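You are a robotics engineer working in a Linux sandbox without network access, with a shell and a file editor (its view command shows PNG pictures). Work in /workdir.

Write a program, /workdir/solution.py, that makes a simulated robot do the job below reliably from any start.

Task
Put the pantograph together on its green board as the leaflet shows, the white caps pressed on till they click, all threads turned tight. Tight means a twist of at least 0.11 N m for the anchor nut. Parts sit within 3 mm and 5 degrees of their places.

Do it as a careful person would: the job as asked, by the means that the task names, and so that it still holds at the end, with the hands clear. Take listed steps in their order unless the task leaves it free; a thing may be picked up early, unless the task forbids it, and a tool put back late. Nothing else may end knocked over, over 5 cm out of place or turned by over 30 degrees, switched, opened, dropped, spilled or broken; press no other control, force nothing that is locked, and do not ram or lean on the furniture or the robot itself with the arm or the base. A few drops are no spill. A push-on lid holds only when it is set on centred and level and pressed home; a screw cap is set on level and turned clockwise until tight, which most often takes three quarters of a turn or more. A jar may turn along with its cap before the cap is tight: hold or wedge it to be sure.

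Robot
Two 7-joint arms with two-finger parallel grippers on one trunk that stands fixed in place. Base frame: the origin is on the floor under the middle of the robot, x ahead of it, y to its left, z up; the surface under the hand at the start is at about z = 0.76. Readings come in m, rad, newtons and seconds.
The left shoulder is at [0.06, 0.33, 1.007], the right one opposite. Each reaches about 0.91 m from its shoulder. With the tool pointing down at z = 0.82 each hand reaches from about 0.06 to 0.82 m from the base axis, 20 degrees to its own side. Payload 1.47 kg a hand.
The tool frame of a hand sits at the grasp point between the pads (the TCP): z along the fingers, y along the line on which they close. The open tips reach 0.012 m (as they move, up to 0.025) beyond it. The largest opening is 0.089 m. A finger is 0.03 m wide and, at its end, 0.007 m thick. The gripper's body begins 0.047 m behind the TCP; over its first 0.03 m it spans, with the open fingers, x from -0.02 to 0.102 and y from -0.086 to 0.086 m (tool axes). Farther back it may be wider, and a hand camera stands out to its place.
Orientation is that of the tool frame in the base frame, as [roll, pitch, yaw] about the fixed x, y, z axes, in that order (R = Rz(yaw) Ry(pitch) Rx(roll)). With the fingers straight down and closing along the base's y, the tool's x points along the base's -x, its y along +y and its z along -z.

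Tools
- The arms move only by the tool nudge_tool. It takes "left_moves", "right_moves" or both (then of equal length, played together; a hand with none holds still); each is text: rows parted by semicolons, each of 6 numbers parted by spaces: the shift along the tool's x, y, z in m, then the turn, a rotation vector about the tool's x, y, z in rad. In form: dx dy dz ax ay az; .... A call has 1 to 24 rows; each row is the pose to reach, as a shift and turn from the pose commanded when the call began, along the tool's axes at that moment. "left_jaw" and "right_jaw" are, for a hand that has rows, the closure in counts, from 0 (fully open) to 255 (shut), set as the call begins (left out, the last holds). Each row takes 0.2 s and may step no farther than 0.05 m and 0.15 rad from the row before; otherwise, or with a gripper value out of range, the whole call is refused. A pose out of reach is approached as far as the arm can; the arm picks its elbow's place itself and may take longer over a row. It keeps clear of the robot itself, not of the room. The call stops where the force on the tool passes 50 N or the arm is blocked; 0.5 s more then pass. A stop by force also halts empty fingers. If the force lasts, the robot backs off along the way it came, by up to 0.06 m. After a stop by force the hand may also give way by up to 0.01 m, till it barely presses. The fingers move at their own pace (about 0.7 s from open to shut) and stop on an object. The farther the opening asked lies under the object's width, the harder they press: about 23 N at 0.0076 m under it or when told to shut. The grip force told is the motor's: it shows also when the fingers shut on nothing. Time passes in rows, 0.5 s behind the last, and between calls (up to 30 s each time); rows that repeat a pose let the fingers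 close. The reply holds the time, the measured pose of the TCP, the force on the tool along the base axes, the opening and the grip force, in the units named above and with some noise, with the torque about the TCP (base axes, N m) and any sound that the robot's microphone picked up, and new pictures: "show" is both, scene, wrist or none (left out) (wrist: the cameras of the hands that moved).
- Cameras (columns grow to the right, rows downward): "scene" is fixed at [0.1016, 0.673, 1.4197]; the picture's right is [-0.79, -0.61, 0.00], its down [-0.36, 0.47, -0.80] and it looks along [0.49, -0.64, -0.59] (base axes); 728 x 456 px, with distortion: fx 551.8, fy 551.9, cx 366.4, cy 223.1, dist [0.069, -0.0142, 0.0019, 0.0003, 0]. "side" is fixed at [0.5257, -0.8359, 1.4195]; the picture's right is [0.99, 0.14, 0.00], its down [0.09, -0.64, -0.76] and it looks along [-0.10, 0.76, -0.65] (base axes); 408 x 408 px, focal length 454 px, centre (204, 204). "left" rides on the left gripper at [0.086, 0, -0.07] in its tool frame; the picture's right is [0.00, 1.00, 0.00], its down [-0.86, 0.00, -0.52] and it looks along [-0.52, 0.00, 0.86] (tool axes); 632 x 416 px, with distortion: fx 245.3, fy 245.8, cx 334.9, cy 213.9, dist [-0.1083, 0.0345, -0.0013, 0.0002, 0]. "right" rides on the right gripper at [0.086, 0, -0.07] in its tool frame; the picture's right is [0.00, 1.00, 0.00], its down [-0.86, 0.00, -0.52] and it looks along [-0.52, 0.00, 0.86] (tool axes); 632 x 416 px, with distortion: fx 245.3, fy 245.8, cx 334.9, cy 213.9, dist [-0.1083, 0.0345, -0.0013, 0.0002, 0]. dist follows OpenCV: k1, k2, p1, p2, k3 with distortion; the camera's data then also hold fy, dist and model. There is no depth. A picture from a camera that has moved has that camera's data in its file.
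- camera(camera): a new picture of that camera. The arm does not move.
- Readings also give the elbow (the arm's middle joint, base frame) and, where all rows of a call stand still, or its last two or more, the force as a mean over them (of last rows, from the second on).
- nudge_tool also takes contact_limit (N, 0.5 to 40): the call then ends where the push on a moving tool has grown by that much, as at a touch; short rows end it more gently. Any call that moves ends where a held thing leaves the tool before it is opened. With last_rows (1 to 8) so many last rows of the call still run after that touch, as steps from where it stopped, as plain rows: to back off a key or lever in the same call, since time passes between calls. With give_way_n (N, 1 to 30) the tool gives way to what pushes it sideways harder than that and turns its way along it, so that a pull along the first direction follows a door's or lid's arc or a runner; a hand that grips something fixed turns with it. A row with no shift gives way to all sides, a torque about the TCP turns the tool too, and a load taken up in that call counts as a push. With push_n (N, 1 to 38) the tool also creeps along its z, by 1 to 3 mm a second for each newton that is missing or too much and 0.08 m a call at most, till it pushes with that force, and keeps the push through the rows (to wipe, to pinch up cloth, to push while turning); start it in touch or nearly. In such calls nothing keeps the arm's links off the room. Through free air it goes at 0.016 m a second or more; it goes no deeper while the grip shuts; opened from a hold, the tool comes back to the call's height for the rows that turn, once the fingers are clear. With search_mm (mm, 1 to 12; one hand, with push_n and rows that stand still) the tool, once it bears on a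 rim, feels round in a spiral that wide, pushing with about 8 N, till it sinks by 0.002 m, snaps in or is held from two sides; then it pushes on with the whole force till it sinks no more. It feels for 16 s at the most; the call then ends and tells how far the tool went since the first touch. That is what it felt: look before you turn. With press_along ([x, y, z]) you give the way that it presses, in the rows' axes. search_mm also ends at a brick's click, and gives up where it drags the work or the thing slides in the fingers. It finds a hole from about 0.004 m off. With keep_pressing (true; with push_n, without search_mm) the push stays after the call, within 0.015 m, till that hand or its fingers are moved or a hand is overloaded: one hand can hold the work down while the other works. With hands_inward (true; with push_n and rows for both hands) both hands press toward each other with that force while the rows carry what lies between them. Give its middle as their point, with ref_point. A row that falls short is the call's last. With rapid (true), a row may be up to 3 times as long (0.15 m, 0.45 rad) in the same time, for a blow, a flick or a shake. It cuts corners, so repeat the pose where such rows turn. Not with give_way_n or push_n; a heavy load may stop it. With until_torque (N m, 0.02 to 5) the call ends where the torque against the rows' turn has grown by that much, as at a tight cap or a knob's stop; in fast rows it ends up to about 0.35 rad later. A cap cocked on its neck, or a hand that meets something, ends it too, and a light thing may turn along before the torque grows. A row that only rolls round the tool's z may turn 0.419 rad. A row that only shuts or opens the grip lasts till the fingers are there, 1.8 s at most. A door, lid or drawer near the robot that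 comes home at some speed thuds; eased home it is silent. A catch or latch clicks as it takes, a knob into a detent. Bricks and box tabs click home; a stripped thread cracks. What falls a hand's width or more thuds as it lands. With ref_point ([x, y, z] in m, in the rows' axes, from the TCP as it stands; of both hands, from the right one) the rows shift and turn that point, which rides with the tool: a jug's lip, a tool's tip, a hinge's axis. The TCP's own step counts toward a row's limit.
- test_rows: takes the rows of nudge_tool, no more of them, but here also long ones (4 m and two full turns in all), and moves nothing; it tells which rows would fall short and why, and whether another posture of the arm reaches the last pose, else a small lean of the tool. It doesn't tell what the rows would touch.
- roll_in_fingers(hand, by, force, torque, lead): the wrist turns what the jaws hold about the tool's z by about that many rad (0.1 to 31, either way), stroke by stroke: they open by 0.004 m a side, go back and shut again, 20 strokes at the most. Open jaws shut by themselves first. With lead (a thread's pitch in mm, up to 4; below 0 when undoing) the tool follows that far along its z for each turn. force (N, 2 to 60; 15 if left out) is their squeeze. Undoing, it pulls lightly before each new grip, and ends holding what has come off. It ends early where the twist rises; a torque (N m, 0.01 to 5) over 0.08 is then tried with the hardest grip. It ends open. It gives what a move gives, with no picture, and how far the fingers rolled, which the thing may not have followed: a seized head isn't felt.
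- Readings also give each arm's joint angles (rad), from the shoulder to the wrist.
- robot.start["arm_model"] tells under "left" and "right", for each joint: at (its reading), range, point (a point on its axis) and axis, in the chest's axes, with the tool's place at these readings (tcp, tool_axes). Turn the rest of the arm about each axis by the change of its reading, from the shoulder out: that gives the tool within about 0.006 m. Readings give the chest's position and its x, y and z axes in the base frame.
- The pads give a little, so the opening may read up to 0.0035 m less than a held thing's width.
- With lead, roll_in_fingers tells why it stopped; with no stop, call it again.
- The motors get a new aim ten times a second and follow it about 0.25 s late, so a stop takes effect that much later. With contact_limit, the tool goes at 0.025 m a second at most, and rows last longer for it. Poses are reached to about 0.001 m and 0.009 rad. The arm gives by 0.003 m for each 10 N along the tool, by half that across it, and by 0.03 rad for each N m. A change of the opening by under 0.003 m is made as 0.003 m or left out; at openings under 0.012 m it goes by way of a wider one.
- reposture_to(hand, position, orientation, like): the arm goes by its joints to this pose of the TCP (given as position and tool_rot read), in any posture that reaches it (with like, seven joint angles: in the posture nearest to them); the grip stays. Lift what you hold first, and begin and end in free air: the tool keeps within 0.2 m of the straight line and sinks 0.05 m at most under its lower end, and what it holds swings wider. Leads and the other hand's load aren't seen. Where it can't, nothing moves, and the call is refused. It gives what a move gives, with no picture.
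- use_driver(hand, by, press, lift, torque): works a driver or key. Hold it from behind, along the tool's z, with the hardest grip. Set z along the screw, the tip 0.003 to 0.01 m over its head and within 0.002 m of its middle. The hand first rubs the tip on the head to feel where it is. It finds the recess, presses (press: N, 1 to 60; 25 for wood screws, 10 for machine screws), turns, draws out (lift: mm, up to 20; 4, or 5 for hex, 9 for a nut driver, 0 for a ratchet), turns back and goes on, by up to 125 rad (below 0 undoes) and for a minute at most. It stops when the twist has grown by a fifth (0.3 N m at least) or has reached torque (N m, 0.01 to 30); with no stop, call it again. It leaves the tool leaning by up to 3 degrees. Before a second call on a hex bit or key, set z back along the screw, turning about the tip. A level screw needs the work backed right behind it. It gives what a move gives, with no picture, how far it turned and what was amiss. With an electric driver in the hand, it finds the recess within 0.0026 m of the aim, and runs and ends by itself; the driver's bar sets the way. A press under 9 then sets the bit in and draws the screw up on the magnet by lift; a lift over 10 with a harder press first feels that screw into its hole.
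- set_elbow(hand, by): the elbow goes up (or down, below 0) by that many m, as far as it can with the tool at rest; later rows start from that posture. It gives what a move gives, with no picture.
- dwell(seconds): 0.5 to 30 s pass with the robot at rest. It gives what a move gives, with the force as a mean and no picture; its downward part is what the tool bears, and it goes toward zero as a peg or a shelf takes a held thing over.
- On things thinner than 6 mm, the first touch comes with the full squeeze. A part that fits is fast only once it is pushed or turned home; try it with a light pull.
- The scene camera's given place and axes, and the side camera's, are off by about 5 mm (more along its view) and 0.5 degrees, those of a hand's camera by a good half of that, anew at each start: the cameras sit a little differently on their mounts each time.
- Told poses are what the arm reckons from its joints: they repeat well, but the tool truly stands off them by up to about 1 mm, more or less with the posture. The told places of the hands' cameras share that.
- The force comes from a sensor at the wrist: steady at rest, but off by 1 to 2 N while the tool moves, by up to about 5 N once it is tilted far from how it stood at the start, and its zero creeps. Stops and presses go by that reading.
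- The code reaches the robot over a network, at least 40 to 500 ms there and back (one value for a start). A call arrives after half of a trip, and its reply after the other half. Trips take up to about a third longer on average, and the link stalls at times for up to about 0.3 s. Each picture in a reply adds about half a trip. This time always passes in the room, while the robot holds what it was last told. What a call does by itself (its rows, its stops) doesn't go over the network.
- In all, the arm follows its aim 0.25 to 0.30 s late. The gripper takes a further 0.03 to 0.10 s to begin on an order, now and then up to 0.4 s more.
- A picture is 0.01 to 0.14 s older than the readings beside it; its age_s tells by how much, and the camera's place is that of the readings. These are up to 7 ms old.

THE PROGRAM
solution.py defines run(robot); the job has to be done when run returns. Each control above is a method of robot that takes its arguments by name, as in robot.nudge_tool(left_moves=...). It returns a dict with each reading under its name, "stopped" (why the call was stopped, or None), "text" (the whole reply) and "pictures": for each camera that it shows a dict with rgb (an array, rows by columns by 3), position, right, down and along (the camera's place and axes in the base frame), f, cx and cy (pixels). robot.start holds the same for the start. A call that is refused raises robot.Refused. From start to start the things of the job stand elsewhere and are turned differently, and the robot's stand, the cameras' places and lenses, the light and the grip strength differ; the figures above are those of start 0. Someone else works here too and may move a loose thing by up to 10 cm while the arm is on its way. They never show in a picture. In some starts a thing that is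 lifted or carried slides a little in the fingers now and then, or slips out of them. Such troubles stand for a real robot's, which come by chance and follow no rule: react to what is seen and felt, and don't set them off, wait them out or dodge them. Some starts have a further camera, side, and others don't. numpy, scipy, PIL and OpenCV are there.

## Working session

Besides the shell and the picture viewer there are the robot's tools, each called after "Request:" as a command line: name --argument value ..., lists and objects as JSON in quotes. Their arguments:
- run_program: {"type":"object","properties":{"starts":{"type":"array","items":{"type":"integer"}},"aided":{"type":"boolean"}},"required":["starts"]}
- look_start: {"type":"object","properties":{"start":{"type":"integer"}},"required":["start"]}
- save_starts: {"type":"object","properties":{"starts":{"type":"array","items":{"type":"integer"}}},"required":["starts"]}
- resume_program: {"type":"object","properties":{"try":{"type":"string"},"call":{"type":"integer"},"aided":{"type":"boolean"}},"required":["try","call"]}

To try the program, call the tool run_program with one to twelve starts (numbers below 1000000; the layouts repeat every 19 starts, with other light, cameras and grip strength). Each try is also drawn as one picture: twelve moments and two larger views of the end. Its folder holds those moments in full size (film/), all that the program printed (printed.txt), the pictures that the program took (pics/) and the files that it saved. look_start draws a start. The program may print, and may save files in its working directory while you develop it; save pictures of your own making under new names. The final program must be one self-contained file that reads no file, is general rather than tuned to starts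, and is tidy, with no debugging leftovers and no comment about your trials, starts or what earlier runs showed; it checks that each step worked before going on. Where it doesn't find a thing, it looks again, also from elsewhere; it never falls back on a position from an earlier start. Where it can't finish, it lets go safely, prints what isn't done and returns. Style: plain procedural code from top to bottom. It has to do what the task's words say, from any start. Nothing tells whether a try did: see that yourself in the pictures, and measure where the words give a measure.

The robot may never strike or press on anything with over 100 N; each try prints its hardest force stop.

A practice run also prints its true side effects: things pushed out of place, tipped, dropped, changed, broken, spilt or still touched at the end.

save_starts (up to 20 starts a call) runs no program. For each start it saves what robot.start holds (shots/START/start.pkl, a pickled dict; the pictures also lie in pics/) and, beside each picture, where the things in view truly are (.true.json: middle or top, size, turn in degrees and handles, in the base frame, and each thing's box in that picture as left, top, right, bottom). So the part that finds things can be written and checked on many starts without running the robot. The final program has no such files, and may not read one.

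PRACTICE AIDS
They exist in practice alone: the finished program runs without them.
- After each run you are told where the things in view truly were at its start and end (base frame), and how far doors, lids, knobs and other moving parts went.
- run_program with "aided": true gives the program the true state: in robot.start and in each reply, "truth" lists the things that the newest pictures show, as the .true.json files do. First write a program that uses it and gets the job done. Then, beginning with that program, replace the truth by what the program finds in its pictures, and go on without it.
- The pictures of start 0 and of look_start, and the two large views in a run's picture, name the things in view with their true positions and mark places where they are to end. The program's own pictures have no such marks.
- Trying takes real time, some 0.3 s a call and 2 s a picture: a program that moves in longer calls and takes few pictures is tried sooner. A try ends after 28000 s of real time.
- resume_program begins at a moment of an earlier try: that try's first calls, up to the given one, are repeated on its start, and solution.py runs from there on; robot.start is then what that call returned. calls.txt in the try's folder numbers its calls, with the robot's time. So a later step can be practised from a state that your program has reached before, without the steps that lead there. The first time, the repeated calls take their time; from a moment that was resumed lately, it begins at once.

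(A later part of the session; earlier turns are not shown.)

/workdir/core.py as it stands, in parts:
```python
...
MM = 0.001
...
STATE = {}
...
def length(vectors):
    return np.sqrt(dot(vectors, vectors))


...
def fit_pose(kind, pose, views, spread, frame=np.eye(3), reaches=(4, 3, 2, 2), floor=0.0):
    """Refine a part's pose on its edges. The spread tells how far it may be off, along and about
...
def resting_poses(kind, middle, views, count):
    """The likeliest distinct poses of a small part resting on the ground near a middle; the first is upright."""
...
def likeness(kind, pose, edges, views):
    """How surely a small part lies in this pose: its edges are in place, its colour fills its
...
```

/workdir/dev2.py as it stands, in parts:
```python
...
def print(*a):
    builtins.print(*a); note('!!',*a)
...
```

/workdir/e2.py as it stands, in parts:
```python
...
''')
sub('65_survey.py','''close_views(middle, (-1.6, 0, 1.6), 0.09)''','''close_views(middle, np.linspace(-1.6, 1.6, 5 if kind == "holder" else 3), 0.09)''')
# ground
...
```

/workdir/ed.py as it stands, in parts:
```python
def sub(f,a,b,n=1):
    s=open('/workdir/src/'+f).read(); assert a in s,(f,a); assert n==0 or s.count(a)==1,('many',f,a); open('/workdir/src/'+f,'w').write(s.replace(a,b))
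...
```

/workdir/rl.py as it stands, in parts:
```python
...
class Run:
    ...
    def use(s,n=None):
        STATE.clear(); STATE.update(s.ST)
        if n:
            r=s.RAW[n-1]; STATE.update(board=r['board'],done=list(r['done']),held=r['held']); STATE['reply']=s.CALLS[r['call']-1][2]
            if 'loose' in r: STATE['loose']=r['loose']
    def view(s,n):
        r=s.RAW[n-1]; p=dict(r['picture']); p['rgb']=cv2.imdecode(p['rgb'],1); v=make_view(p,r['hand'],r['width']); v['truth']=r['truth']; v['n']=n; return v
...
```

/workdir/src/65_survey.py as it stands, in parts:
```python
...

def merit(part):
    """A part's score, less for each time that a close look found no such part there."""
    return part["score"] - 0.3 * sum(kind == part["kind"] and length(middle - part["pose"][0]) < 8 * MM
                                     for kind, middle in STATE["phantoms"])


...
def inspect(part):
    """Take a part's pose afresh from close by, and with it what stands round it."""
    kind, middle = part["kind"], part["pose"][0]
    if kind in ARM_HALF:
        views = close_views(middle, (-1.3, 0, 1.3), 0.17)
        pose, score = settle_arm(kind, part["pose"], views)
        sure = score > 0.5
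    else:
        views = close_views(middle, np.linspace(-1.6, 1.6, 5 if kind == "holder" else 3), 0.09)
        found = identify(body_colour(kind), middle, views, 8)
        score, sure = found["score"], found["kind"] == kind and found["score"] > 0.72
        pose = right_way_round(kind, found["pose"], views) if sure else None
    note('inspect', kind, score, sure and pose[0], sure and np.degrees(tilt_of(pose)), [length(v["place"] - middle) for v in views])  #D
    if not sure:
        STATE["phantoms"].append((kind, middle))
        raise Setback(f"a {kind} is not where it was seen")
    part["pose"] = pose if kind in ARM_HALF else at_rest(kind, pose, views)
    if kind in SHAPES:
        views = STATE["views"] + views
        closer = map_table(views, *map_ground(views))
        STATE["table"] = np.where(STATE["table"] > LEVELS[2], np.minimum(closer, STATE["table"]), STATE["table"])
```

```bash
cd /workdir; cat src/50_parts.py src/55_find.py
```

```text
# ---------------------------------------------------------------- the shapes of the small parts

# Each is a stack of cylinders (from, to, radius) up its axis, from the middle of the widest one.
SHAPES = {kind: np.array(stack) * MM for kind, stack in {
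    "foot": [(-7, 7, 11), (7, 25, 2.4)],
    "tracer": [(-7, 7, 11), (7, 25, 2.4)],
    "cap": [(-6.5, 6.5, 9)],
    "nut": [(-3.5, 3.5, 11), (-8.5, -3.5, 6)],
    "ring": [(-5.5, 5.5, 13)],
    "holder": [(-8, 8, 7), (-19, -8, 2.4), (-22.5, -19, 1.8), (-25, -22.5, 0.6), (8, 23, 2.8)]}.items()}
BORES = {"cap": [(-6.5 * MM, 2.4 * MM)], "nut": [(-8.5 * MM, 2.2 * MM), (3.5 * MM, 2.2 * MM)],
         "ring": [(-5.5 * MM, 2.7 * MM), (5.5 * MM, 2.7 * MM)]}
ARM_HOLES = {"long": np.linspace(-103.1, 103.1, 7) * MM, "short": np.linspace(-51.55, 51.55, 3) * MM}
ARM_HALF = {"long": np.array([113.1, 8, 2.5]) * MM, "short": np.array([61.55, 8, 2.5]) * MM}


def ray_hits(shape, points, rays, nearest):
    """Whether rays, in a part's own frame, pass through it beyond that distance."""
    a = rays[..., 0] ** 2 + rays[..., 1] ** 2 + 1e-12
    b = points[..., 0] * rays[..., 0] + points[..., 1] * rays[..., 1]
    c = points[..., 0] ** 2 + points[..., 1] ** 2
    climb = np.where(np.abs(rays[..., 2]) < 1e-9, 1e-9, rays[..., 2])
    hit = False
    for low, high, radius in shape:
        root = np.sqrt(np.maximum(b * b - a * (c - radius ** 2), 0))
        ends = (low - points[..., 2]) / climb, (high - points[..., 2]) / climb
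        enter = np.maximum(np.maximum((-b - root) / a, np.minimum(*ends)), nearest)
        hit = hit | (np.minimum((-b + root) / a, np.maximum(*ends)) > enter)
    return hit


def part_contour(kind, base, axis, eye, spacing=1.5 * MM):
    """The edges of a part seen from the eye, for one pose or an array of poses.
    Returns points, tangents, outward directions, which are in sight and which are outline."""
    shape = SHAPES[kind]
    along = dot(eye - base, axis)[..., None]
    towards = eye - base - along * axis
    across = length(towards)[..., None]
    frame = np.stack([unit(towards), cross(axis, unit(towards)), axis], -2)
    zero = 0 * across
    rims = [(z, radius, side) for low, high, radius in shape for z, side in ((low, -1), (high, 1))
            if not any(z in other[:2] and other[2] > radius for other in shape)]
    pieces = []
    for z, radius, side in rims + [(z, radius, 0) for z, radius in BORES.get(kind, [])]:
        count = int(2 * np.pi * radius / spacing / 2) * 2 + 2
        out = flat(zero + (np.arange(count) + 0.5) * 2 * np.pi / count)
        pieces.append((radius * out + UP * z, cross(UP, out), out + UP * side))
    for low, high, radius in shape:
        heights = np.arange(low + spacing / 2, high, spacing)
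        for side in (-1, 1):
            out = flat(side * np.arccos(np.minimum(radius / (across + 1e-9), 1)) + 0 * heights)
            pieces.append((radius * out + UP * heights[:, None], UP + 0 * out, out))
    points, tangents, outwards = (np.concatenate(column, -2) for column in zip(*pieces))
    rays = unit(np.stack([across, zero, along], -1) - points)
    normals = unit(cross(tangents, rays))
    normals *= np.where(dot(normals, outwards) < 0, -1, 1)[..., None]
    visible = ~ray_hits(shape, points + 0.02 * MM * outwards, rays, 0.2 * MM)
    outline = visible & ~ray_hits(shape, points + 0.7 * MM * normals, rays, -1.0)
    return base[..., None, :] + points @ frame, tangents @ frame, normals @ frame, visible, outline


def find_any_edges(view, points, tangents, outwards, reach):
    """Like find_edges, for edges whose colours aren't known; the nearer of two equal ones wins."""
    lines, normals, size, in_sight = across_contour(view, points, tangents, outwards, reach + 1)
    values = np.maximum(sample(view["rgb"], lines, cv2.INTER_CUBIC), 1)
    steps, light_steps = (length(v[:, 2:] - v[:, :-2]) for v in (values, values ** 1.9))
    away = np.linspace(-1, 1, steps.shape[1])
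    summit = light_steps >= ndimage.maximum_filter1d(light_steps, 3, axis=1)
    index = (np.sqrt(steps) * summit * (1 - 0.6 * away ** 2))[:, 1:-1].argmax(1) + 1
    offset, _ = peak(light_steps * (np.abs(np.arange(steps.shape[1]) - index[:, None]) <= 1))
    strength = steps[np.arange(len(index)), index]
    trust = np.clip(strength / 12, 0, 1) * (strength > 3) * (np.abs(offset) < reach)
    return points[in_sight], normals[in_sight], (offset * size)[in_sight], size[in_sight], trust[in_sight]


def arm_contour(kind, eye):
    """The outline and the holes of a wooden arm, in its own frame like the eye."""
    half, parts = ARM_HALF[kind], []
    for run, first, second in ((0, 1, 2), (1, 2, 0), (2, 0, 1)):
        along = np.eye(3)[run] * (half[run] - 1.5 * MM)
        for a, b in product((-1, 1), repeat=2):
            out = a * np.eye(3)[first] + b * np.eye(3)[second]
            if (a * eye[first] > half[first]) != (b * eye[second] > half[second]):
                parts.append(line_contour(out * half - along, out * half + along, out, [-0.8, 0.25, 0.35],
                                          (32, 8, 2)[run]))
    for x in ARM_HOLES[kind]:
        hole = np.array([x, 0, half[2] * np.sign(eye[2])])
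        if abs(unit(eye - hole)[2]) > 0.25:
            parts.append(circle_contour(hole, 2.75 * MM, [0.75, 0.65, 0], 14))
    return join(parts)


def edges_of(kind, pose, view, reach, floor=0.0):
    """A part's edges matched to a view, but for those that are sunk under the floor."""
    origin, axes = pose
    if kind in ARM_HOLES:
        return find_edges(view, placed(arm_contour(kind, (view["place"] - origin) @ axes), *pose), reach)
    points, tangents, outwards, visible, _ = part_contour(kind, origin, axes[:, 2], view["place"], MM)
    visible &= points[:, 2] > floor
    return find_any_edges(view, points[visible], tangents[visible], outwards[visible], reach)


def fit_pose(kind, pose, views, spread, frame=np.eye(3), reaches=(4, 3, 2, 2), floor=0.0):
    """Refine a part's pose on its edges. The spread tells how far it may be off, along and about
    the frame's axes; a seventh unknown takes up the blur that swells or shrinks an outline.
    Returns the pose and the share of its edges that are in place."""
    origin, axes = pose
    prior = np.eye(7)
    prior[:6, :6] = np.kron(np.eye(2), frame.T)
    prior /= np.r_[spread, 0.3 * MM][:, None]
    for reach in reaches:
        points, normals, offsets, size, trust = join(edges_of(kind, (origin, axes), view, reach, floor)
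                                                     for view in views)
        drift = np.r_[origin - pose[0], turn_of(axes @ pose[1].T), 0]
        rows, weights = np.c_[normals, cross(points - origin, normals), np.ones(len(size))], trust / (0.8 * size)
        step, _, _ = robust_step(rows, offsets, weights, prior, -prior @ drift, 0.5 * reach)
        origin, axes = origin + step[:3], turn(step[3:6]) @ axes
    in_place = trust / (1 + ((offsets - rows @ step) / size) ** 2)
    return (origin, axes), in_place.sum() / max(len(trust), 30)


# ---------------------------------------------------------------- finding the parts

def disc(radius):
    """A round kernel; the radius is in cells."""
    size = np.arange(-int(radius), int(radius) + 1)
    return (np.hypot(size[:, None], size) <= radius).astype(np.float32)


def upright(axis):
    """The frame whose z is this axis."""
    return turn(swing(UP, axis))


def tilt_of(pose):
    return np.arccos(np.clip(pose[1][2, 2], -1, 1))


def depth_below(kind, axes):
    """How far the lowest point of a small part with this axis lies under its middle."""
    rise = axes[..., 2]
    return np.max([radius * np.sqrt(np.maximum(1 - rise ** 2, 0)) - end * rise
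                   for low, high, radius in SHAPES[kind] for end in (low, high)], 0)


def body_colour(kind):
    """Black and white both glint and shade, so outlines go by their common grey."""
    return "grey" if COLOUR_OF[kind] in ("black", "white") else COLOUR_OF[kind]


def spot_blobs(views, colour, middle, half):
    """Middles of round patches of a colour on the table that the views agree on, the clearest first."""
    cell = 1.5 * MM
    inner = disc(6.5 * MM / cell)
    rim = disc(21 * MM / cell) - np.pad(disc(15.5 * MM / cell), 4)
    grids = np.array([plane_grid(middle, half, TABLE_Z + z * MM, cell) for z in (7, 12, 17, 22)])
    votes = [colour_votes(views, colour, grid) for grid in grids]
    filled, around = (np.array([cv2.filter2D(layer, -1, kernel / kernel.sum()) for layer in votes])
                      for kernel in (inner, rim))
    ground = sum(colour_votes(views, name, grids[0]) for name in ("mat", "board", "yellow", "lattice"))
    scores = (filled - 0.7 * around) * (filled > 0.55) * (cv2.filter2D(ground, -1, rim / rim.sum()) > 0.4)
    tops = (scores >= ndimage.maximum_filter(scores, (7, 13, 13))) & (scores > (0.42 if colour == "yellow" else 0.55))
    blobs = []
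    for point in grids[tops][np.argsort(-scores[tops])]:
        if all(length((point - other)[:2]) > 14 * MM for other in blobs):
            blobs.append(point)
    return blobs


def edge_maps(view):
    """For eight directions, how strong an edge that runs that way is near each pixel, from 0 to 1."""
    if "edges" not in view:
        gx, gy = (cv2.Sobel(view["rgb"], -1, k, 1 - k, scale=0.125) for k in (1, 0))
        xx, xy, yy = dot(gx, gx), dot(gx, gy), dot(gy, gy)
        size = np.sqrt(xx + yy)
        across = ((xx * s * s - 2 * xy * s * c + yy * c * c) / (size ** 2 + 1e-3)
                  for c, s, _ in flat(np.arange(8) * np.pi / 8).tolist())
        maps = (cv2.GaussianBlur(share ** 2 * size / (size + 5), (0, 0), 0.8) for share in across)
        view["edges"] = np.array([cv2.convertScaleAbs(image, alpha=255) for image in maps])
    return view["edges"] / np.float32(255)


def inner_points(kind):
    """Points inside a small part with the colour that each shows and its weight."""
    low, high, radius = SHAPES[kind][0]
    rim = flat(np.arange(8) * np.pi / 4) * (radius - 2 * MM)
    pieces = [(np.r_[rim + UP * (low + 2 * MM), rim + UP * (high - 2 * MM)], body_colour(kind), 0.5)]
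    return pieces + [(UP * np.linspace(start + 2 * MM, end - 2 * MM, 4)[:, None], "grey", 0.2)
                     for start, end, thickness in SHAPES[kind] if 2 * MM < thickness < 3 * MM]


@lru_cache
def frames_all_round(count):
    """The upright frame, and so many more with their z spread evenly over all directions."""
    index = np.arange(count) + 0.5
    rise = 1 - 2 * index / max(count, 1)
    axes = flat(index * 2.39996) * np.sqrt(1 - rise ** 2)[:, None] + UP * rise[:, None]
    return np.array([upright(axis) for axis in (UP, *axes)])


def resting_poses(kind, middle, views, count):
    """The likeliest distinct poses of a small part resting on the ground near a middle; the first is upright."""
    frames = frames_all_round(300 * (count > 1))
    axes = frames[:, :, 2]
    origins = middle * [1, 1, 0] + UP * (LEVELS[1] + depth_below(kind, axes))[:, None]
    shifts = np.array([plane_grid([0, 0], 7.5 * MM, z - LEVELS[1], 1.5 * MM) for z in LEVELS]).reshape(-1, 3)
    scores = np.zeros((len(axes), len(shifts)))
    for view in views:
        height, width = view["clear"].shape
        steps = project(view, origins[0] + shifts)[0] - project(view, origins[0])[0]
        steps = steps.round().astype(int) @ [1, width]

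        def gather(maps, points, layers, weights):
            pixels = project(view, points)[0].round().astype(int)
            weights = weights * seen_at(view, view["clear"], points)[1] / weights.sum(1, keepdims=True)
            starts = layers * height * width + pixels @ [1, width]
            return np.array([weight @ (maps.take(start[:, None] + steps, mode="clip") - 0.35)
                             for start, weight in zip(starts, weights.astype(np.float32))])

        points, tangents, _, visible, _ = part_contour(kind, origins, axes, view["place"], 4 * MM)
        run = project(view, points + tangents * MM)[0] - project(view, points)[0]
        scores += gather(edge_maps(view), points, np.round(bearing(run) * 8 / np.pi).astype(int) % 8, visible)
        for points, colour, weight in inner_points(kind):
            points = origins[:, None] + points @ frames.transpose(0, 2, 1)
            scores += weight * gather(colour_map(view, colour), points, 0, np.ones(points.shape[:2]))
    poses = []
    for _ in range(count):
        way = scores.max(1).argmax() if poses else 0
        poses.append((origins[way] + shifts[scores[way].argmax()], frames[way]))
        scores[axes @ axes[way] > 0.97] = -np.inf
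    return poses


def likeness(kind, pose, edges, views):
    """How surely a small part lies in this pose: its edges are in place, its colour fills its
    outline and ends there, and it rests on something."""
    origin, axes = pose
    fill = spill = 0.0
    for view in views:
        points, _, outwards, _, outline = part_contour(kind, origin, axes[:, 2], view["place"], 2 * MM)
        body = outline & (length(cross(points - origin, axes[:, 2])) > 5 * MM)
        points, outwards = points[body], outwards[body]
        inside = np.r_[points - 2.5 * MM * outwards, (points + origin) / 2]
        fill += np.mean(np.multiply(*seen_at(view, colour_map(view, COLOUR_OF[kind]), inside)))
        spill += np.mean(seen_at(view, colour_map(view, body_colour(kind)), points + 3 * MM * outwards)[0])
    gap = np.abs(origin[2] - depth_below(kind, axes[:, 2]) - LEVELS).min()
    return edges + 0.5 * (fill - spill) / (len(views) + 0.5) - min(0.15, 0.03 * max(0, gap / MM - 1.5))


def settle(kind, middle, views, count):
    """The pose of a small part of this kind near this middle that fits the views best, and how well."""
    fits = [fit_pose(kind, pose, views, [3 * MM] * 3 + [0.2] * 3, reaches=(3, 3, 2, 2))
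            for pose in resting_poses(kind, middle, views, count)]
    return max(((pose, likeness(kind, pose, edges, views)) for pose, edges in fits), key=lambda fit: fit[1])


def settle_arm(kind, pose, views):
    """The pose of an arm near this one, flat or on its edge, that fits the views best, and how well."""
    axes = turn(UP * bearing(pose[1][:, 0])) @ turn([0, -np.arcsin(pose[1][2, 0]), 0])
    return max((fit_pose(kind, (pose[0], axes @ turn([roll, 0, 0])), views, [5 * MM] * 3 + [0.1, 0.1, 0.1],
                         reaches=(6, 5, 4, 3, 2, 2)) for roll in (0, np.pi / 2)), key=lambda fit: fit[1])


def covers(kind, pose, points, margin):
    """Whether points lie over or under an arm."""
    return (np.abs((points - pose[0]) @ turn(UP * bearing(pose[1][:, 0]))) < ARM_HALF[kind] + margin)[..., :2].all(-1)


def spot_arms(views, middle, half):
    """The arms that lie loose round this middle, from the colour of their wood."""
    cell = 2.5 * MM
    grids = np.array([plane_grid(middle, half, TABLE_Z + z * MM, cell) for z in (10, 18, 26, 34)])
    votes = np.array([colour_votes(views, "wood", grid) for grid in grids])
    evidence, arms = votes.max(0), []
    for step in STATE["done"]:
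        if STEPS[step][0] in ARM_HALF:
            evidence[covers(STEPS[step][0], seat(step), grids[0], 5 * MM)] = 0.15
    for kind in ["long"] * still_wanted("long") + ["short"] * still_wanted("short"):
        score, index, yaw = best_rectangle(evidence, cell, ARM_HALF[kind][:2], 6 * MM)
        pose = grids[0][index], turn(UP * yaw)
        layer = votes[:, covers(kind, pose, grids[0], 0)].sum(1).argmax()
        pose, edges = settle_arm(kind, (grids[layer][index] - UP * 2.5 * MM, pose[1]), views)
        note('  arm', kind, pose[0], score, edges)  #D
        if score > 0.25 and edges > 0.45:
            arms.append({"kind": kind, "pose": pose, "score": edges + score})
            evidence[covers(kind, pose, grids[0], 5 * MM)] = 0.15
    return arms


def boss_edges(pose, views):
    """How far the views bear out the nut's boss and bore in this pose."""
    points, _, offsets, size, trust = join(edges_of("nut", pose, view, 2) for view in views)
    fine = length(cross(points - pose[0], pose[1][:, 2])) < SHAPES["nut"][0][2] - MM
    return (trust / (1 + (offsets / size) ** 2) - 0.4)[fine].sum()


def bore_below(pose, views):
    """How clearly the views show a cap's dark bore in the lower face of this pose, and none in the upper."""
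    ring, total = flat(np.arange(12) * np.pi / 6) @ pose[1].T, 0.0
    for view, end in product(views, (-1, 1)):
        face = pose[0] + end * SHAPES["cap"][0][1] * pose[1][:, 2]
        if end * unit(view["place"] - face) @ pose[1][:, 2] > 0.25:
            inner, outer = (seen_at(view, view["rgb"], face + radius * ring)[0].mean(-1) for radius in (1.2 * MM, 5 * MM))
            total += end * (inner.mean() / (np.median(outer) + 1) - 0.9)
    return total


def blunter_on_top(pose, views):
    """The holder's upper pin ends square and its lower one in a point. This is how much more of their
    bright metal the views show at the corners of the upper end of this pose than of the lower."""
    along = np.outer([1, -1], np.arange(20.5, 22.6, 0.5) * MM)[..., None] * pose[1][:, 2]
    across = np.outer([1, -1], np.array([1.5, 2, 2.5, 3.75, 4.4, 5]) * MM).reshape(-1, 1, 1, 1)
    total = 0.0
    for view in views:
        side = unit(cross(pose[1][:, 2], pose[0] - view["place"]))
        rgb, in_sight = seen_at(view, view["rgb"], pose[0] + along + across * side)
        upper, lower = np.tile([1, 1, 1, -1, -1, -1], 2) @ rgb.min(-1).mean(-1)
        total += (upper - lower) * in_sight.all()
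    return total


def right_way_round(kind, pose, views):
    """Of a pose and the same upside down, the one that the views bear out. Only the ring has no right way."""
    ways = [pose, (pose[0], pose[1] * [1, -1, -1])]
    if kind in ("foot", "tracer"):
        return pose
    if kind == "ring":
        return max(ways, key=lambda way: way[1][2, 2])
    evidence = {"nut": boss_edges, "cap": bore_below, "holder": blunter_on_top}[kind]
    ways = [fit_pose(kind, way, views, [2 * MM] * 3 + [0.1] * 3, reaches=(3, 2, 2))[0] for way in ways]
    note('  ends', kind, [evidence(way, views) for way in ways])  #D
    return max(ways, key=lambda way: evidence(way, views))


def identify(colour, middle, views, count):
    """The small part of this colour that best explains the views near this middle, of so many poses tried."""
    views = [view for view in views if seen_at(view, view["clear"], middle[None])[1][0]]
    parts = [{"kind": None, "pose": (middle, np.eye(3)), "score": 0.0}]
    for kind in SHAPES:
        if body_colour(kind) == colour and len(views) > 1:
            pose, score = settle(kind, middle, views, count)
            parts.append({"kind": kind, "pose": pose, "score": score})
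    return max(parts, key=lambda part: part["score"])
```

```bash
cd /workdir; cat src/60_relief.py; cat t5.py; cat dev2.py tmp_stop.py build.py
```

```text
# ---------------------------------------------------------------- what stands in the way

CELL = 2 * MM
MAP_HALF = np.array([0.36, 0.64])
MARGINS = np.array([2, 4, 8, 14]) * MM
WIDE = 0.022
OVER_PARTS = TABLE_Z + 0.04
PARKED = np.array([0.32, 0.45, 1.0])
# The palm, the camera, the box behind the palm and the wrist, in the tool frame.
HAND_BOXES = [((-0.03, 0.03), (-0.047, 0.047), (-0.12, -0.047)), ((0.06, 0.103), (-0.02, 0.02), (-0.1, -0.047)),
              ((-0.062, -0.03), (-0.03, 0.03), (-0.13, -0.085)), ((-0.05, 0.05), (-0.058, 0.058), (-0.31, -0.12))]


def cells(points):
    """The indices of points in a height map."""
    index = ((points[..., :2] - STATE["home"][:2] + MAP_HALF) / CELL).round().astype(int)
    return tuple(np.moveaxis(np.clip(index, 0, (2 * MAP_HALF / CELL).round().astype(int) - 1), -1, 0))


def grow(image, radius):
    return cv2.dilate(image.astype(np.float32), disc(radius / CELL).astype(np.uint8))


def wider_than(mask, radius):
    return grow(grow(~mask, radius) == 0, radius) > 0


def lattice(box, spacing):
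    """Points all over the faces of a box."""
    sides = [np.linspace(low, high, int((high - low) / spacing) + 2) for low, high in box]
    points = np.stack(np.meshgrid(*sides), -1).reshape(-1, 3)
    return points[(points[:, :, None] == np.array(box)).any((1, 2))]


@lru_cache
def surface(kind):
    """Points all over a part, in its own frame."""
    if kind in ARM_HALF:
        return lattice([(-half, half) for half in ARM_HALF[kind]], 1.8 * MM)
    pieces = []
    for low, high, radius in {**SHAPES, **POSTS}[kind]:
        points = lattice([(-radius, radius), (-radius, radius), (low, high)], 1.2 * MM)
        points[:, :2] *= np.minimum(1, radius / (length(points[:, :2]) + 1e-9))[:, None]
        pieces.append(points)
    return np.concatenate(pieces)


def stamp(heights, kind, pose):
    points = pose[0] + surface(kind) @ pose[1].T
    np.maximum.at(heights, cells(points), points[:, 2])


def over_board(points, margin):
    return (np.abs(on_board(points)[..., :2]) < BOARD_HALF + margin).all(-1)


def bare(view):
    return sum(colour_map(view, name) for name in ("mat", "yellow", "lattice"))


def map_ground(views):
    """Where the table, a mat or the board is in plain sight, and where things hide the table."""
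    grid = plane_grid(STATE["home"], MAP_HALF - 1e-6, TABLE_Z + 3 * MM, CELL)
    ground = over_board(grid, 4 * MM)
    for view in views:
        value, in_sight = seen_at(view, bare(view), grid)
        ground |= in_sight & (value > 0.6)
    labels = ndimage.label(ground)[0]
    ground &= (np.bincount(labels.ravel()) > 0.02 / CELL ** 2)[labels]
    # What isn't ground is floor if it lies before the table or beside it, and a thing if it lies further on.
    return ground, ndimage.minimum_filter1d(np.maximum.accumulate(ground, 0), 31, axis=1) & ~ground


def map_table(views, ground, things):
    """The heights of the table, its mats and the things on it that aren't part of the job."""
    grid = plane_grid(STATE["home"], MAP_HALF - 1e-6, TABLE_Z + 3 * MM, CELL)
    table, surfaces = ground | things, [bare(view) + colour_map(view, "board") for view in views]
    heights = np.zeros(ground.shape, np.float32)
    around = table & (grow(wider_than(things, 3 * MM), 0.04) > 0)
    for height in np.array([0, 10, 22, 36, 50]) * MM:
        points = grid[around] + UP * height
        for view, image in zip(views, surfaces):
            value, in_sight = seen_at(view, image, points)
            rays = points - view["place"]
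            behind = cells(points - rays * (height / rays[:, 2:]))
            points = points[~(in_sight & ((ground[behind] & (value > 0.6)) | ~table[behind]))]
        heights[cells(points)] = height + 0.015
    parts = np.zeros_like(heights)
    for part in STATE["loose"]:
        stamp(parts, part["kind"], part["pose"])
    foreign = (grow(parts, 5 * MM) == 0) & ~over_board(grid, 6 * MM)
    heights *= wider_than((heights > 0) & foreign, 2 * MM)
    # A wide thing may be as tall as a leaning card that hides that much of the table.
    depth = ndimage.distance_transform_edt(things) * CELL
    heights = np.maximum(heights, np.minimum(0.02 + 2.75 * depth, 0.3) * wider_than(things & foreign, WIDE))
    mats = np.zeros(ground.shape, np.uint8)
    blue = colour_votes(views, "mat", grid + UP * 3 * MM) > 0.4
    for outline in cv2.findContours(blue.astype(np.uint8), cv2.RETR_EXTERNAL, cv2.CHAIN_APPROX_SIMPLE)[0]:
        if cv2.contourArea(outline) > 0.004 / CELL ** 2:
            cv2.fillConvexPoly(mats, cv2.convexHull(outline), 1)
    return TABLE_Z + np.maximum(heights, MAT_THICK * mats).astype(np.float32)


def relief(without=None):
    """The heights of everything, and the same widened by each of the margins."""
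    heights = STATE["table"].copy()
    heights[cells(board_point(plane_grid([0, 0], BOARD_HALF, 0, MM)))] = LEVELS[2]
    for name in POSTS:
        stamp(heights, name, (board_point(SPOTS[name]), np.eye(3)))
    for step in STATE["done"]:
        stamp(heights, STEPS[step][0], seat(step))
    for kind, pose in STATE["cleats"]:
        stamp(heights, kind, pose)
    for part in STATE["loose"]:
        if part is not without:
            stamp(heights, part["kind"], part["pose"])
    return np.array([heights] + [grow(heights, margin) for margin in MARGINS])


@lru_cache
def hand_points(*widths):
    """Points on the fingers at these openings, and on the rest of the hand and the wrist."""
    boxes = [finger_boxes(width) for width in widths]
    fingers = [lattice(box, 5 * MM) for each in boxes for box in each[:3] + each[4:7]]
    body = [lattice(box, 0.02) for box in HAND_BOXES + boxes[-1][3::4]]
    return np.concatenate(fingers), np.concatenate(body)


def lift_needed(heights, places, axes, points):
    """By how much each of these tool poses has to rise for its points to be over the heights of one map or several."""
    points = places[:, None] + points @ axes.transpose(0, 2, 1)
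    return (heights[(..., *cells(points))] - points[..., 2]).max(-1)


def outline(hand, width):
    """Points on the fingers and on what they hold, and points on the rest of the hand."""
    fingers, body = hand_points(round(max(opening(hand), width or 0), 2))
    if held := STATE["held"]:
        fingers = np.r_[fingers, held["grip"][0] + surface(held["kind"])[::7] @ held["grip"][1].T]
    return fingers, body


def cross_over(hand, place, axes, width=None, **options):
    """Rise, cross over all that is in the way, and come down on a pose. What is tall stands at the
    far side of the table, so the way may bend towards the robot."""
    wide, (fingers, body) = relief()[-1], outline(hand, width)
    poses = [STATE["aim"][hand][:2]] + path_to(hand, place, axes, 0.025 if STATE["held"] else 0.035)
    places, frames = (np.array(column) for column in zip(*poses))
    bend = np.minimum(np.sin(np.linspace(0, np.pi, len(poses))) * 1.5, 1)[:, None] * [-1, 0, 0]
    ways = []
    for back in (0, 0.06, 0.12):
        way = places + back * bend
        lifts = np.maximum(lift_needed(np.maximum(wide, OVER_PARTS), way, frames, fingers),
                           lift_needed(wide, way, frames, body))
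        level = (way[:, 2] + lifts).max() + 8 * MM
        ways.append((np.maximum(level - places[:, 2], 0).mean() + 0.4 * back, np.maximum(way, UP * level - [9, 9, 0])))
    way = min(ways, key=lambda entry: entry[0])[1]
    corners = [poses[0], (way[0], frames[0]), *zip(way, frames), (way[-1], axes), poses[-1]]
    rows = [(a + (b - a) * share, frame) for (a, _), (b, frame) in zip(corners, corners[1:])
            for count in [int(length(b - a) / 0.036) + 1] for share in np.arange(1, count + 1) / count]
    return follow(hand, rows, width, **options)


def unwind(hand):
    """The shoulder and the upper arm wind up against each other as the arm moves about. They are
    turned back where the upper arm stands upright, so that the hand hardly stirs."""
    place, axes, _ = STATE["aim"][hand]
    heading = np.clip(outward(hand, place), -0.5, 0.5)
    place = shoulder(hand) + 0.45 * flat(heading) - UP * 0.05
    axes = tool_axes(heading + np.clip(wrap(bearing(cross(axes[:, 1], -UP)) - heading), -1.2, 1.2))
    lift = lift_needed(grow(relief()[-1], 0.03), place[None], axes[None], np.concatenate(outline(hand, 0)))[0]
    place = place + UP * max(lift + 0.06, 0)
    cross_over(hand, place, axes)
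    joints = elbow_up(hand, place, axes)[0]
    try:
        STATE["reply"] = STATE["robot"].reposture_to(hand=hand, position=place.tolist(), like=joints.tolist(),
                                                     orientation=Rotation.from_matrix(axes).as_euler("xyz").tolist())
    except STATE["robot"].Refused as refusal:
        print(f"The {hand} arm keeps its posture: {refusal}")
    forget_aim(hand)


def travel(hand, place, axes, width=None, **options):
    """Go to a pose from anywhere, with the other hand out of the way and the arm in a good posture."""
    make_room(hand)
    joints, far = np.abs(reading(hand, "joint angles")), length((place - STATE["aim"][hand][0])[:2]) > 0.12
    wound = joints[0] > 2.4 or (far and joints[2] > (1.05 if STATE["held"] else 0.7) and place[0] > PARKED[0])
    for _ in range(2):
        try:
            if wound:
                unwind(hand)
            return cross_over(hand, place, axes, width, **options)
        except Shortfall:
            wound = True
    STATE["shunned"].append((hand, place, axes))
    raise Setback(f"the {hand} hand could not get to a pose")


def look_from(hand, place, axes, width=None):
    travel(hand, place, axes, width, settle=3, show="wrist")
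    return last_view(hand)


def parking(hand):
    return PARKED * [1, 1 if hand == "left" else -1, 1]


def park(hand):
    place = parking(hand)
    if length(tool_pose(hand)[0] - place) > 0.03:
        travel(hand, place, tool_axes(outward(hand, place)))


def make_room(hand):
    """One hand works at a time; the other waits at its own side."""
    if STATE["working"] != hand:
        park(STATE["working"])
        STATE["working"] = hand


from rl import *
import core
R=Run(37,83)
def parts(kind,pose,views):
    origin, axes = pose
    fill = spill = 0.0
    for view in views:
        points, _, outwards, _, outline = part_contour(kind, origin, axes[:, 2], view["place"], 2 * MM)
        body = outline & (length(cross(points - origin, axes[:, 2])) > 5 * MM)
        points, outwards = points[body], outwards[body]
        inside = np.r_[points - 2.5 * MM * outwards, (points + origin) / 2]
        fill += np.mean(np.multiply(*seen_at(view, colour_map(view, COLOUR_OF[kind]), inside)))
        spill += np.mean(seen_at(view, colour_map(view, body_colour(kind)), points + 3 * MM * outwards)[0])
    return fill/len(views),spill/len(views),(origin[2] - depth_below(kind, axes[:, 2]))*1000
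ims=[]
for ns in ((101,102,103),(123,124,125),(77,78,79),(67,68,69)):
    R.use(ns[0]); vs=[R.view(n) for n in ns]
    mid=np.array([0.575,-0.137,0.777]) if ns[0]>100 else np.array([0.637,-0.139,0.78]) if ns[0]>70 else np.array([0.489,-0.411,0.774])
    p=identify('grey',mid,vs,8); pose=p['pose']
    print(p['kind'],p['score'],pose[0]*1000,np.degrees(tilt_of(pose)),parts('foot',pose,vs),fit_pose('foot',pose,vs,[3*MM]*3+[0.2]*3)[1],fit_pose('foot',pose,vs,[3*MM]*3+[0.2]*3,floor=0.772)[1])
    if ns[0] in (101,77): ims+=[overlay(v,'foot',pose,half=35,res=0.2) for v in vs]
tile(ims,'v/a.png',3)
import pickle,time,cProfile,pstats,io
np.set_printoptions(precision=3,suppress=True,linewidth=200)
LOG=[];RAW=[];CALLS=[]
def fmt(x):
    if isinstance(x,(float,np.floating)): return '%.2f'%x
    if isinstance(x,np.ndarray): return str(np.round(x,3 if np.abs(x).max()<1.2 and x.size==3 and abs(x.flat[2]-0.78)<0.05 else 1).tolist()).replace(', ',' ')
    if isinstance(x,list): return '['+' '.join(map(fmt,x))+']'
    return str(x)
import builtins
NOTES=open('notes.txt','w')
def note(*a): builtins.print(' '.join(map(fmt,a)),'#%d c%d'%(len(RAW),len(CALLS)),file=NOTES,flush=True)
def print(*a):
    builtins.print(*a); note('!!',*a)
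def keep(tag,x): LOG.append((tag,len(RAW),x))
_last_view=last_view
def last_view(hand):
    v=_last_view(hand)
    p=dict(STATE['reply']['pictures'][hand]); p['rgb']=cv2.imencode('.png',p['rgb'])[1]
    RAW.append(dict(hand=hand,width=v['width'],picture=p,truth=STATE['reply'].get('truth'),t=STATE['reply']['time_s'],board=STATE.get('board'),done=list(STATE['done']),held=STATE['held'] and dict(STATE['held']),call=len(CALLS),loose=[dict(p) for p in STATE['loose']]))
    return v
class Proxy:
    def __init__(s,r): s.r=r; s.start=r.start; s.Refused=r.Refused
    def __getattr__(s,n):
        def f(**k):
            rep=getattr(s.r,n)(**k)
            CALLS.append((n,k,{a:b for a,b in rep.items() if a not in('pictures','truth')},dict(STATE['aim'])))
            return rep
        return f
_run=run
PROFILE=False
def run(robot):
    t=time.process_time(); w=time.time(); pr=cProfile.Profile(time.process_time) if PROFILE else None
    try:
        if pr: pr.enable()
        _run(Proxy(robot))
    finally:
        if pr:
            pr.disable(); s=io.StringIO(); pstats.Stats(pr,stream=s).sort_stats('cumulative').print_stats(70); open('prof.txt','w').write(s.getvalue())
        print('cpu',round(time.process_time()-t),'wall',round(time.time()-w),'sim',STATE['reply']['time_s'],'pictures',len(RAW),'calls',len(CALLS))
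        pickle.dump((LOG,RAW,{k:v for k,v in STATE.items() if k not in("robot","reply","views")},CALLS),open('log.pkl','wb'))
SETBACKS=[]
_survey=survey
def survey():
    SETBACKS.append(1)
    if len(SETBACKS)>6: raise SystemError('too many surveys')
    return _survey()
import glob,sys,re
s=''.join(open(f).read() for f in sorted(glob.glob('/workdir/src/*.py')))
open('/workdir/core.py','w').write(s)
if sys.argv[1:]==['final']:
    s=''.join(l for l in s.splitlines(True) if not l.rstrip().endswith('#D'))
else:
    for f in sys.argv[1:]: s+='\n\n'+open(f).read()
open('/workdir/solution.py','w').write(s.rstrip()+'\n')
```

```bash
cd /workdir; cat rl.py; cat > t6.py <<'E'
from rl import *
import core
R=Run(37,83)
for ns in ((101,102,103),(123,124,125)):
    R.use(ns[0]); vs=[R.view(n) for n in ns]
    mid=np.array([0.575,-0.137,0.777])
    print([t for t in R.RAW[ns[0]]['truth'] if 'foot' in t.get('name','')] if hasattr(R,'RAW') else '')
    for reaches in ((3,3,2,2),(5,4,3,2,2),(7,5,4,3,2,2)):
        out=[]
        for pose in resting_poses('foot',mid,vs,8):
            p,e=fit_pose('foot',pose,vs,[3*MM]*3+[0.2]*3,reaches=reaches)
            out.append((round(likeness('foot',p,e,vs),2),round(e,2),np.round(p[1][:,2],2).tolist(),np.round(p[0]*1000,1).tolist()))
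        print(reaches); [print('   ',o) for o in sorted(out,reverse=True)[:4]]
E
python3 t6.py
```

```text
from vw import *
import glob,time,os
NAME={'pivot foot':'foot','tracer foot':'tracer','pivot cap':'cap','anchor nut':'nut','ring weight':'ring','lead holder':'holder','long arm':'long','short arm':'short','setting board':'board'}
class Run:
    def __init__(s,run,start=None):
        s.dir=[d for d in sorted(glob.glob('/workdir/runs/%03d_*'%run)) if start is None or d.endswith('start%d'%start)][0]
        s.LOG,s.RAW,s.ST,s.CALLS=pickle.load(open(s.dir+'/log.pkl','rb')); s.use()
        s.lines=open(s.dir+('/notes.txt' if os.path.exists(s.dir+'/notes.txt') else '/printed.txt')).read().split('\n')
    def use(s,n=None):
        STATE.clear(); STATE.update(s.ST)
        if n:
            r=s.RAW[n-1]; STATE.update(board=r['board'],done=list(r['done']),held=r['held']); STATE['reply']=s.CALLS[r['call']-1][2]
            if 'loose' in r: STATE['loose']=r['loose']
    def view(s,n):
        r=s.RAW[n-1]; p=dict(r['picture']); p['rgb']=cv2.imdecode(p['rgb'],1); v=make_view(p,r['hand'],r['width']); v['truth']=r['truth']; v['n']=n; return v
    def truth(s,n,kind,near=None):
        T=[t for t in s.RAW[n-1]['truth'] or [] if NAME.get(t['name'])==kind]
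        if near is not None: T=sorted(T,key=lambda t:length(np.array(t['centre'])-near))
        return T[0] if T else None
    def marks(s,pat):
        import re
        return [(int(re.search(r'#(\d+) c',l).group(1)),l) for l in s.lines if re.search(pat,l) and '#' in l]
def board_overlay(v,scale=2,reach=3):
    im=cv2.resize(pic(v,0.6),None,fx=scale,fy=scale,interpolation=cv2.INTER_CUBIC)
    P,N,off,size,found=find_edges(v,board_contour(v),reach)
    px=project(v,P)[0]
    for p,o,s,f in zip(px,off,size,found):
        cv2.circle(im,tuple(((p+0.5)*scale-0.5).round().astype(int)),1,(255,0,255) if f and abs(o/s)<0.8 else (0,255,255) if f else (0,0,255),-1)
    return np.ascontiguousarray(im[::-1,::-1])
[{'name': 'pivot foot', 'centre': [0.581, -0.006, 0.783], 'size': [0.022, 0.022, 0.032], 'yaw': 89.0, 'tilt': 0, 'foot_top_z': [0.767, 0.799]}, {'name': 'pivot foot', 'centre': [0.578, -0.134, 0.785], 'size': [0.022, 0.022, 0.032], 'yaw': -178.0, 'tilt': 21, 'foot_top_z': [0.765, 0.806]}, {'name': 'pivot foot', 'centre': [0.658, -0.074, 0.783], 'size': [0.022, 0.022, 0.032], 'yaw': 121.0, 'tilt': 0, 'foot_top_z': [0.767, 0.799]}, {'name': 'tracer foot', 'centre': [0.639, -0.483, 0.778], 'size': [0.022, 0.022, 0.032], 'yaw': -79.0, 'tilt': 20, 'foot_top_z': [0.759, 0.798]}]
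(3, 3, 2, 2)
    (np.float64(0.69), np.float64(0.37), [0.32, -0.01, 0.95], [575.4, -137.7, 777.6])
    (np.float64(0.67), np.float64(0.35), [0.0, 0.06, 1.0], [576.8, -137.2, 779.2])
    (np.float64(0.6), np.float64(0.29), [-0.57, -0.34, -0.75], [575.9, -138.4, 779.2])
    (np.float64(0.6), np.float64(0.28), [0.46, 0.13, 0.88], [574.7, -138.3, 778.1])
(5, 4, 3, 2, 2)
    (np.float64(0.84), np.float64(0.51), [0.31, 0.2, 0.93], [575.3, -138.1, 778.4])
    (np.float64(0.69), np.float64(0.37), [0.31, -0.01, 0.95], [575.4, -137.7, 777.6])
    (np.float64(0.69), np.float64(0.37), [0.17, 0.31, 0.93], [575.6, -138.2, 778.2])
    (np.float64(0.68), np.float64(0.36), [0.27, 0.32, 0.91], [575.8, -138.3, 779.2])
(7, 5, 4, 3, 2, 2)
    (np.float64(0.85), np.float64(0.53), [0.27, 0.2, 0.94], [575.5, -138.2, 778.5])
    (np.float64(0.85), np.float64(0.53), [0.27, 0.2, 0.94], [575.5, -138.2, 778.5])
    (np.float64(0.72), np.float64(0.41), [0.29, -0.0, 0.96], [575.4, -137.7, 777.6])
    (np.float64(0.71), np.float64(0.42), [0.17, 0.15, 0.97], [575.7, -138.1, 778.1])
[{'name': 'pivot foot', 'centre': [0.581, -0.006, 0.783], 'size': [0.022, 0.022, 0.032], 'yaw': 89.0, 'tilt': 0, 'foot_top_z': [0.767, 0.799]}, {'name': 'pivot foot', 'centre': [0.578, -0.134, 0.785], 'size': [0.022, 0.022, 0.032], 'yaw': -178.0, 'tilt': 21, 'foot_top_z': [0.765, 0.806]}, {'name': 'pivot foot', 'centre': [0.658, -0.074, 0.783], 'size': [0.022, 0.022, 0.032], 'yaw': 121.0, 'tilt': 0, 'foot_top_z': [0.767, 0.799]}, {'name': 'tracer foot', 'centre': [0.639, -0.483, 0.778], 'size': [0.022, 0.022, 0.032], 'yaw': -79.0, 'tilt': 20, 'foot_top_z': [0.759, 0.798]}]
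(3, 3, 2, 2)
    (np.float64(0.79), np.float64(0.46), [0.22, 0.23, 0.95], [575.3, -138.3, 778.2])
    (np.float64(0.67), np.float64(0.35), [-0.01, 0.04, 1.0], [576.6, -137.2, 779.2])
    (np.float64(0.64), np.float64(0.33), [-0.54, -0.32, -0.78], [575.8, -138.2, 778.9])
    (np.float64(0.58), np.float64(0.28), [0.37, -0.21, 0.91], [575.5, -138.1, 777.7])
(5, 4, 3, 2, 2)
    (np.float64(0.88), np.float64(0.56), [0.27, 0.2, 0.94], [575.3, -138.2, 778.6])
    (np.float64(0.68), np.float64(0.36), [0.08, 0.07, 0.99], [576.2, -137.5, 778.6])
    (np.float64(0.62), np.float64(0.36), [-0.48, -0.26, -0.84], [576.0, -137.9, 778.3])
    (np.float64(0.62), np.float64(0.31), [0.51, 0.25, 0.82], [576.1, -137.8, 778.0])
(7, 5, 4, 3, 2, 2)
    (np.float64(0.88), np.float64(0.56), [0.27, 0.2, 0.94], [575.3, -138.2, 778.6])
    (np.float64(0.7), np.float64(0.41), [0.17, 0.13, 0.98], [575.6, -138.1, 778.0])
    (np.float64(0.65), np.float64(0.32), [0.44, 0.24, 0.87], [576.1, -138.3, 777.8])
    (np.float64(0.61), np.float64(0.36), [-0.44, -0.25, -0.86], [575.9, -137.9, 778.3])
```

```bash
cd /workdir; cp -r src src_040; cat > e.py <<'E'
from ed import *
sub('55_find.py','''    fits = [fit_pose(kind, pose, views, [3 * MM] * 3 + [0.2] * 3, reaches=(3, 3, 2, 2))
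            for pose in resting_poses(kind, middle, views, count)]
''','''    close = min(length(view["place"] - middle) for view in views) < 0.17
    fits = [fit_pose(kind, pose, views, [3 * MM] * 3 + [0.2] * 3, reaches=reaches)
            for pose in resting_poses(kind, middle, views, count)
            for reaches in [(3, 3, 2, 2)] + [(7, 5, 4, 3, 2, 2)] * int(close)]
''')
sub('65_survey.py','''def merit(part):
    """A part's score, less for each time that a close look found no such part there."""
    return part["score"] - 0.3 * sum(kind == part["kind"] and length(middle - part["pose"][0]) < 8 * MM
                                     for kind, middle in STATE["phantoms"])
''','''def doubts(part):
    """How often a close look has found no such part there."""
    return sum(kind == part["kind"] and length(middle - part["pose"][0]) < 8 * MM for kind, middle in STATE["phantoms"])


def merit(part):
    return part["score"] - 0.3 * doubts(part)
''')
sub('65_survey.py','''        score, sure = found["score"], found["kind"] == kind and found["score"] > 0.72
''','''        # A part that every survey finds there again, and no other in its stead, needs less proof.
        score = found["score"]
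        sure = found["kind"] == kind and score > 0.72 - 0.04 * min(doubts(part), 2)
''')
E
cat ed.py; python3 e.py; python3 build.py dev2.py tmp_stop.py; python3 -c "import core"; grep -n "doubts" src/*
```

```text
def sub(f,a,b,n=1):
    s=open('/workdir/src/'+f).read(); assert a in s,(f,a); assert n==0 or s.count(a)==1,('many',f,a); open('/workdir/src/'+f,'w').write(s.replace(a,b))
def between(f,start,end,new):
    s=open('/workdir/src/'+f).read(); i=s.index(start); j=s.index(end,i) if end else len(s); open('/workdir/src/'+f,'w').write(s[:i]+new+s[j:])
src/65_survey.py:76:def doubts(part):
src/65_survey.py:82:    return part["score"] - 0.3 * doubts(part)
src/65_survey.py:188:        sure = found["kind"] == kind and score > 0.72 - 0.04 * min(doubts(part), 2)
```

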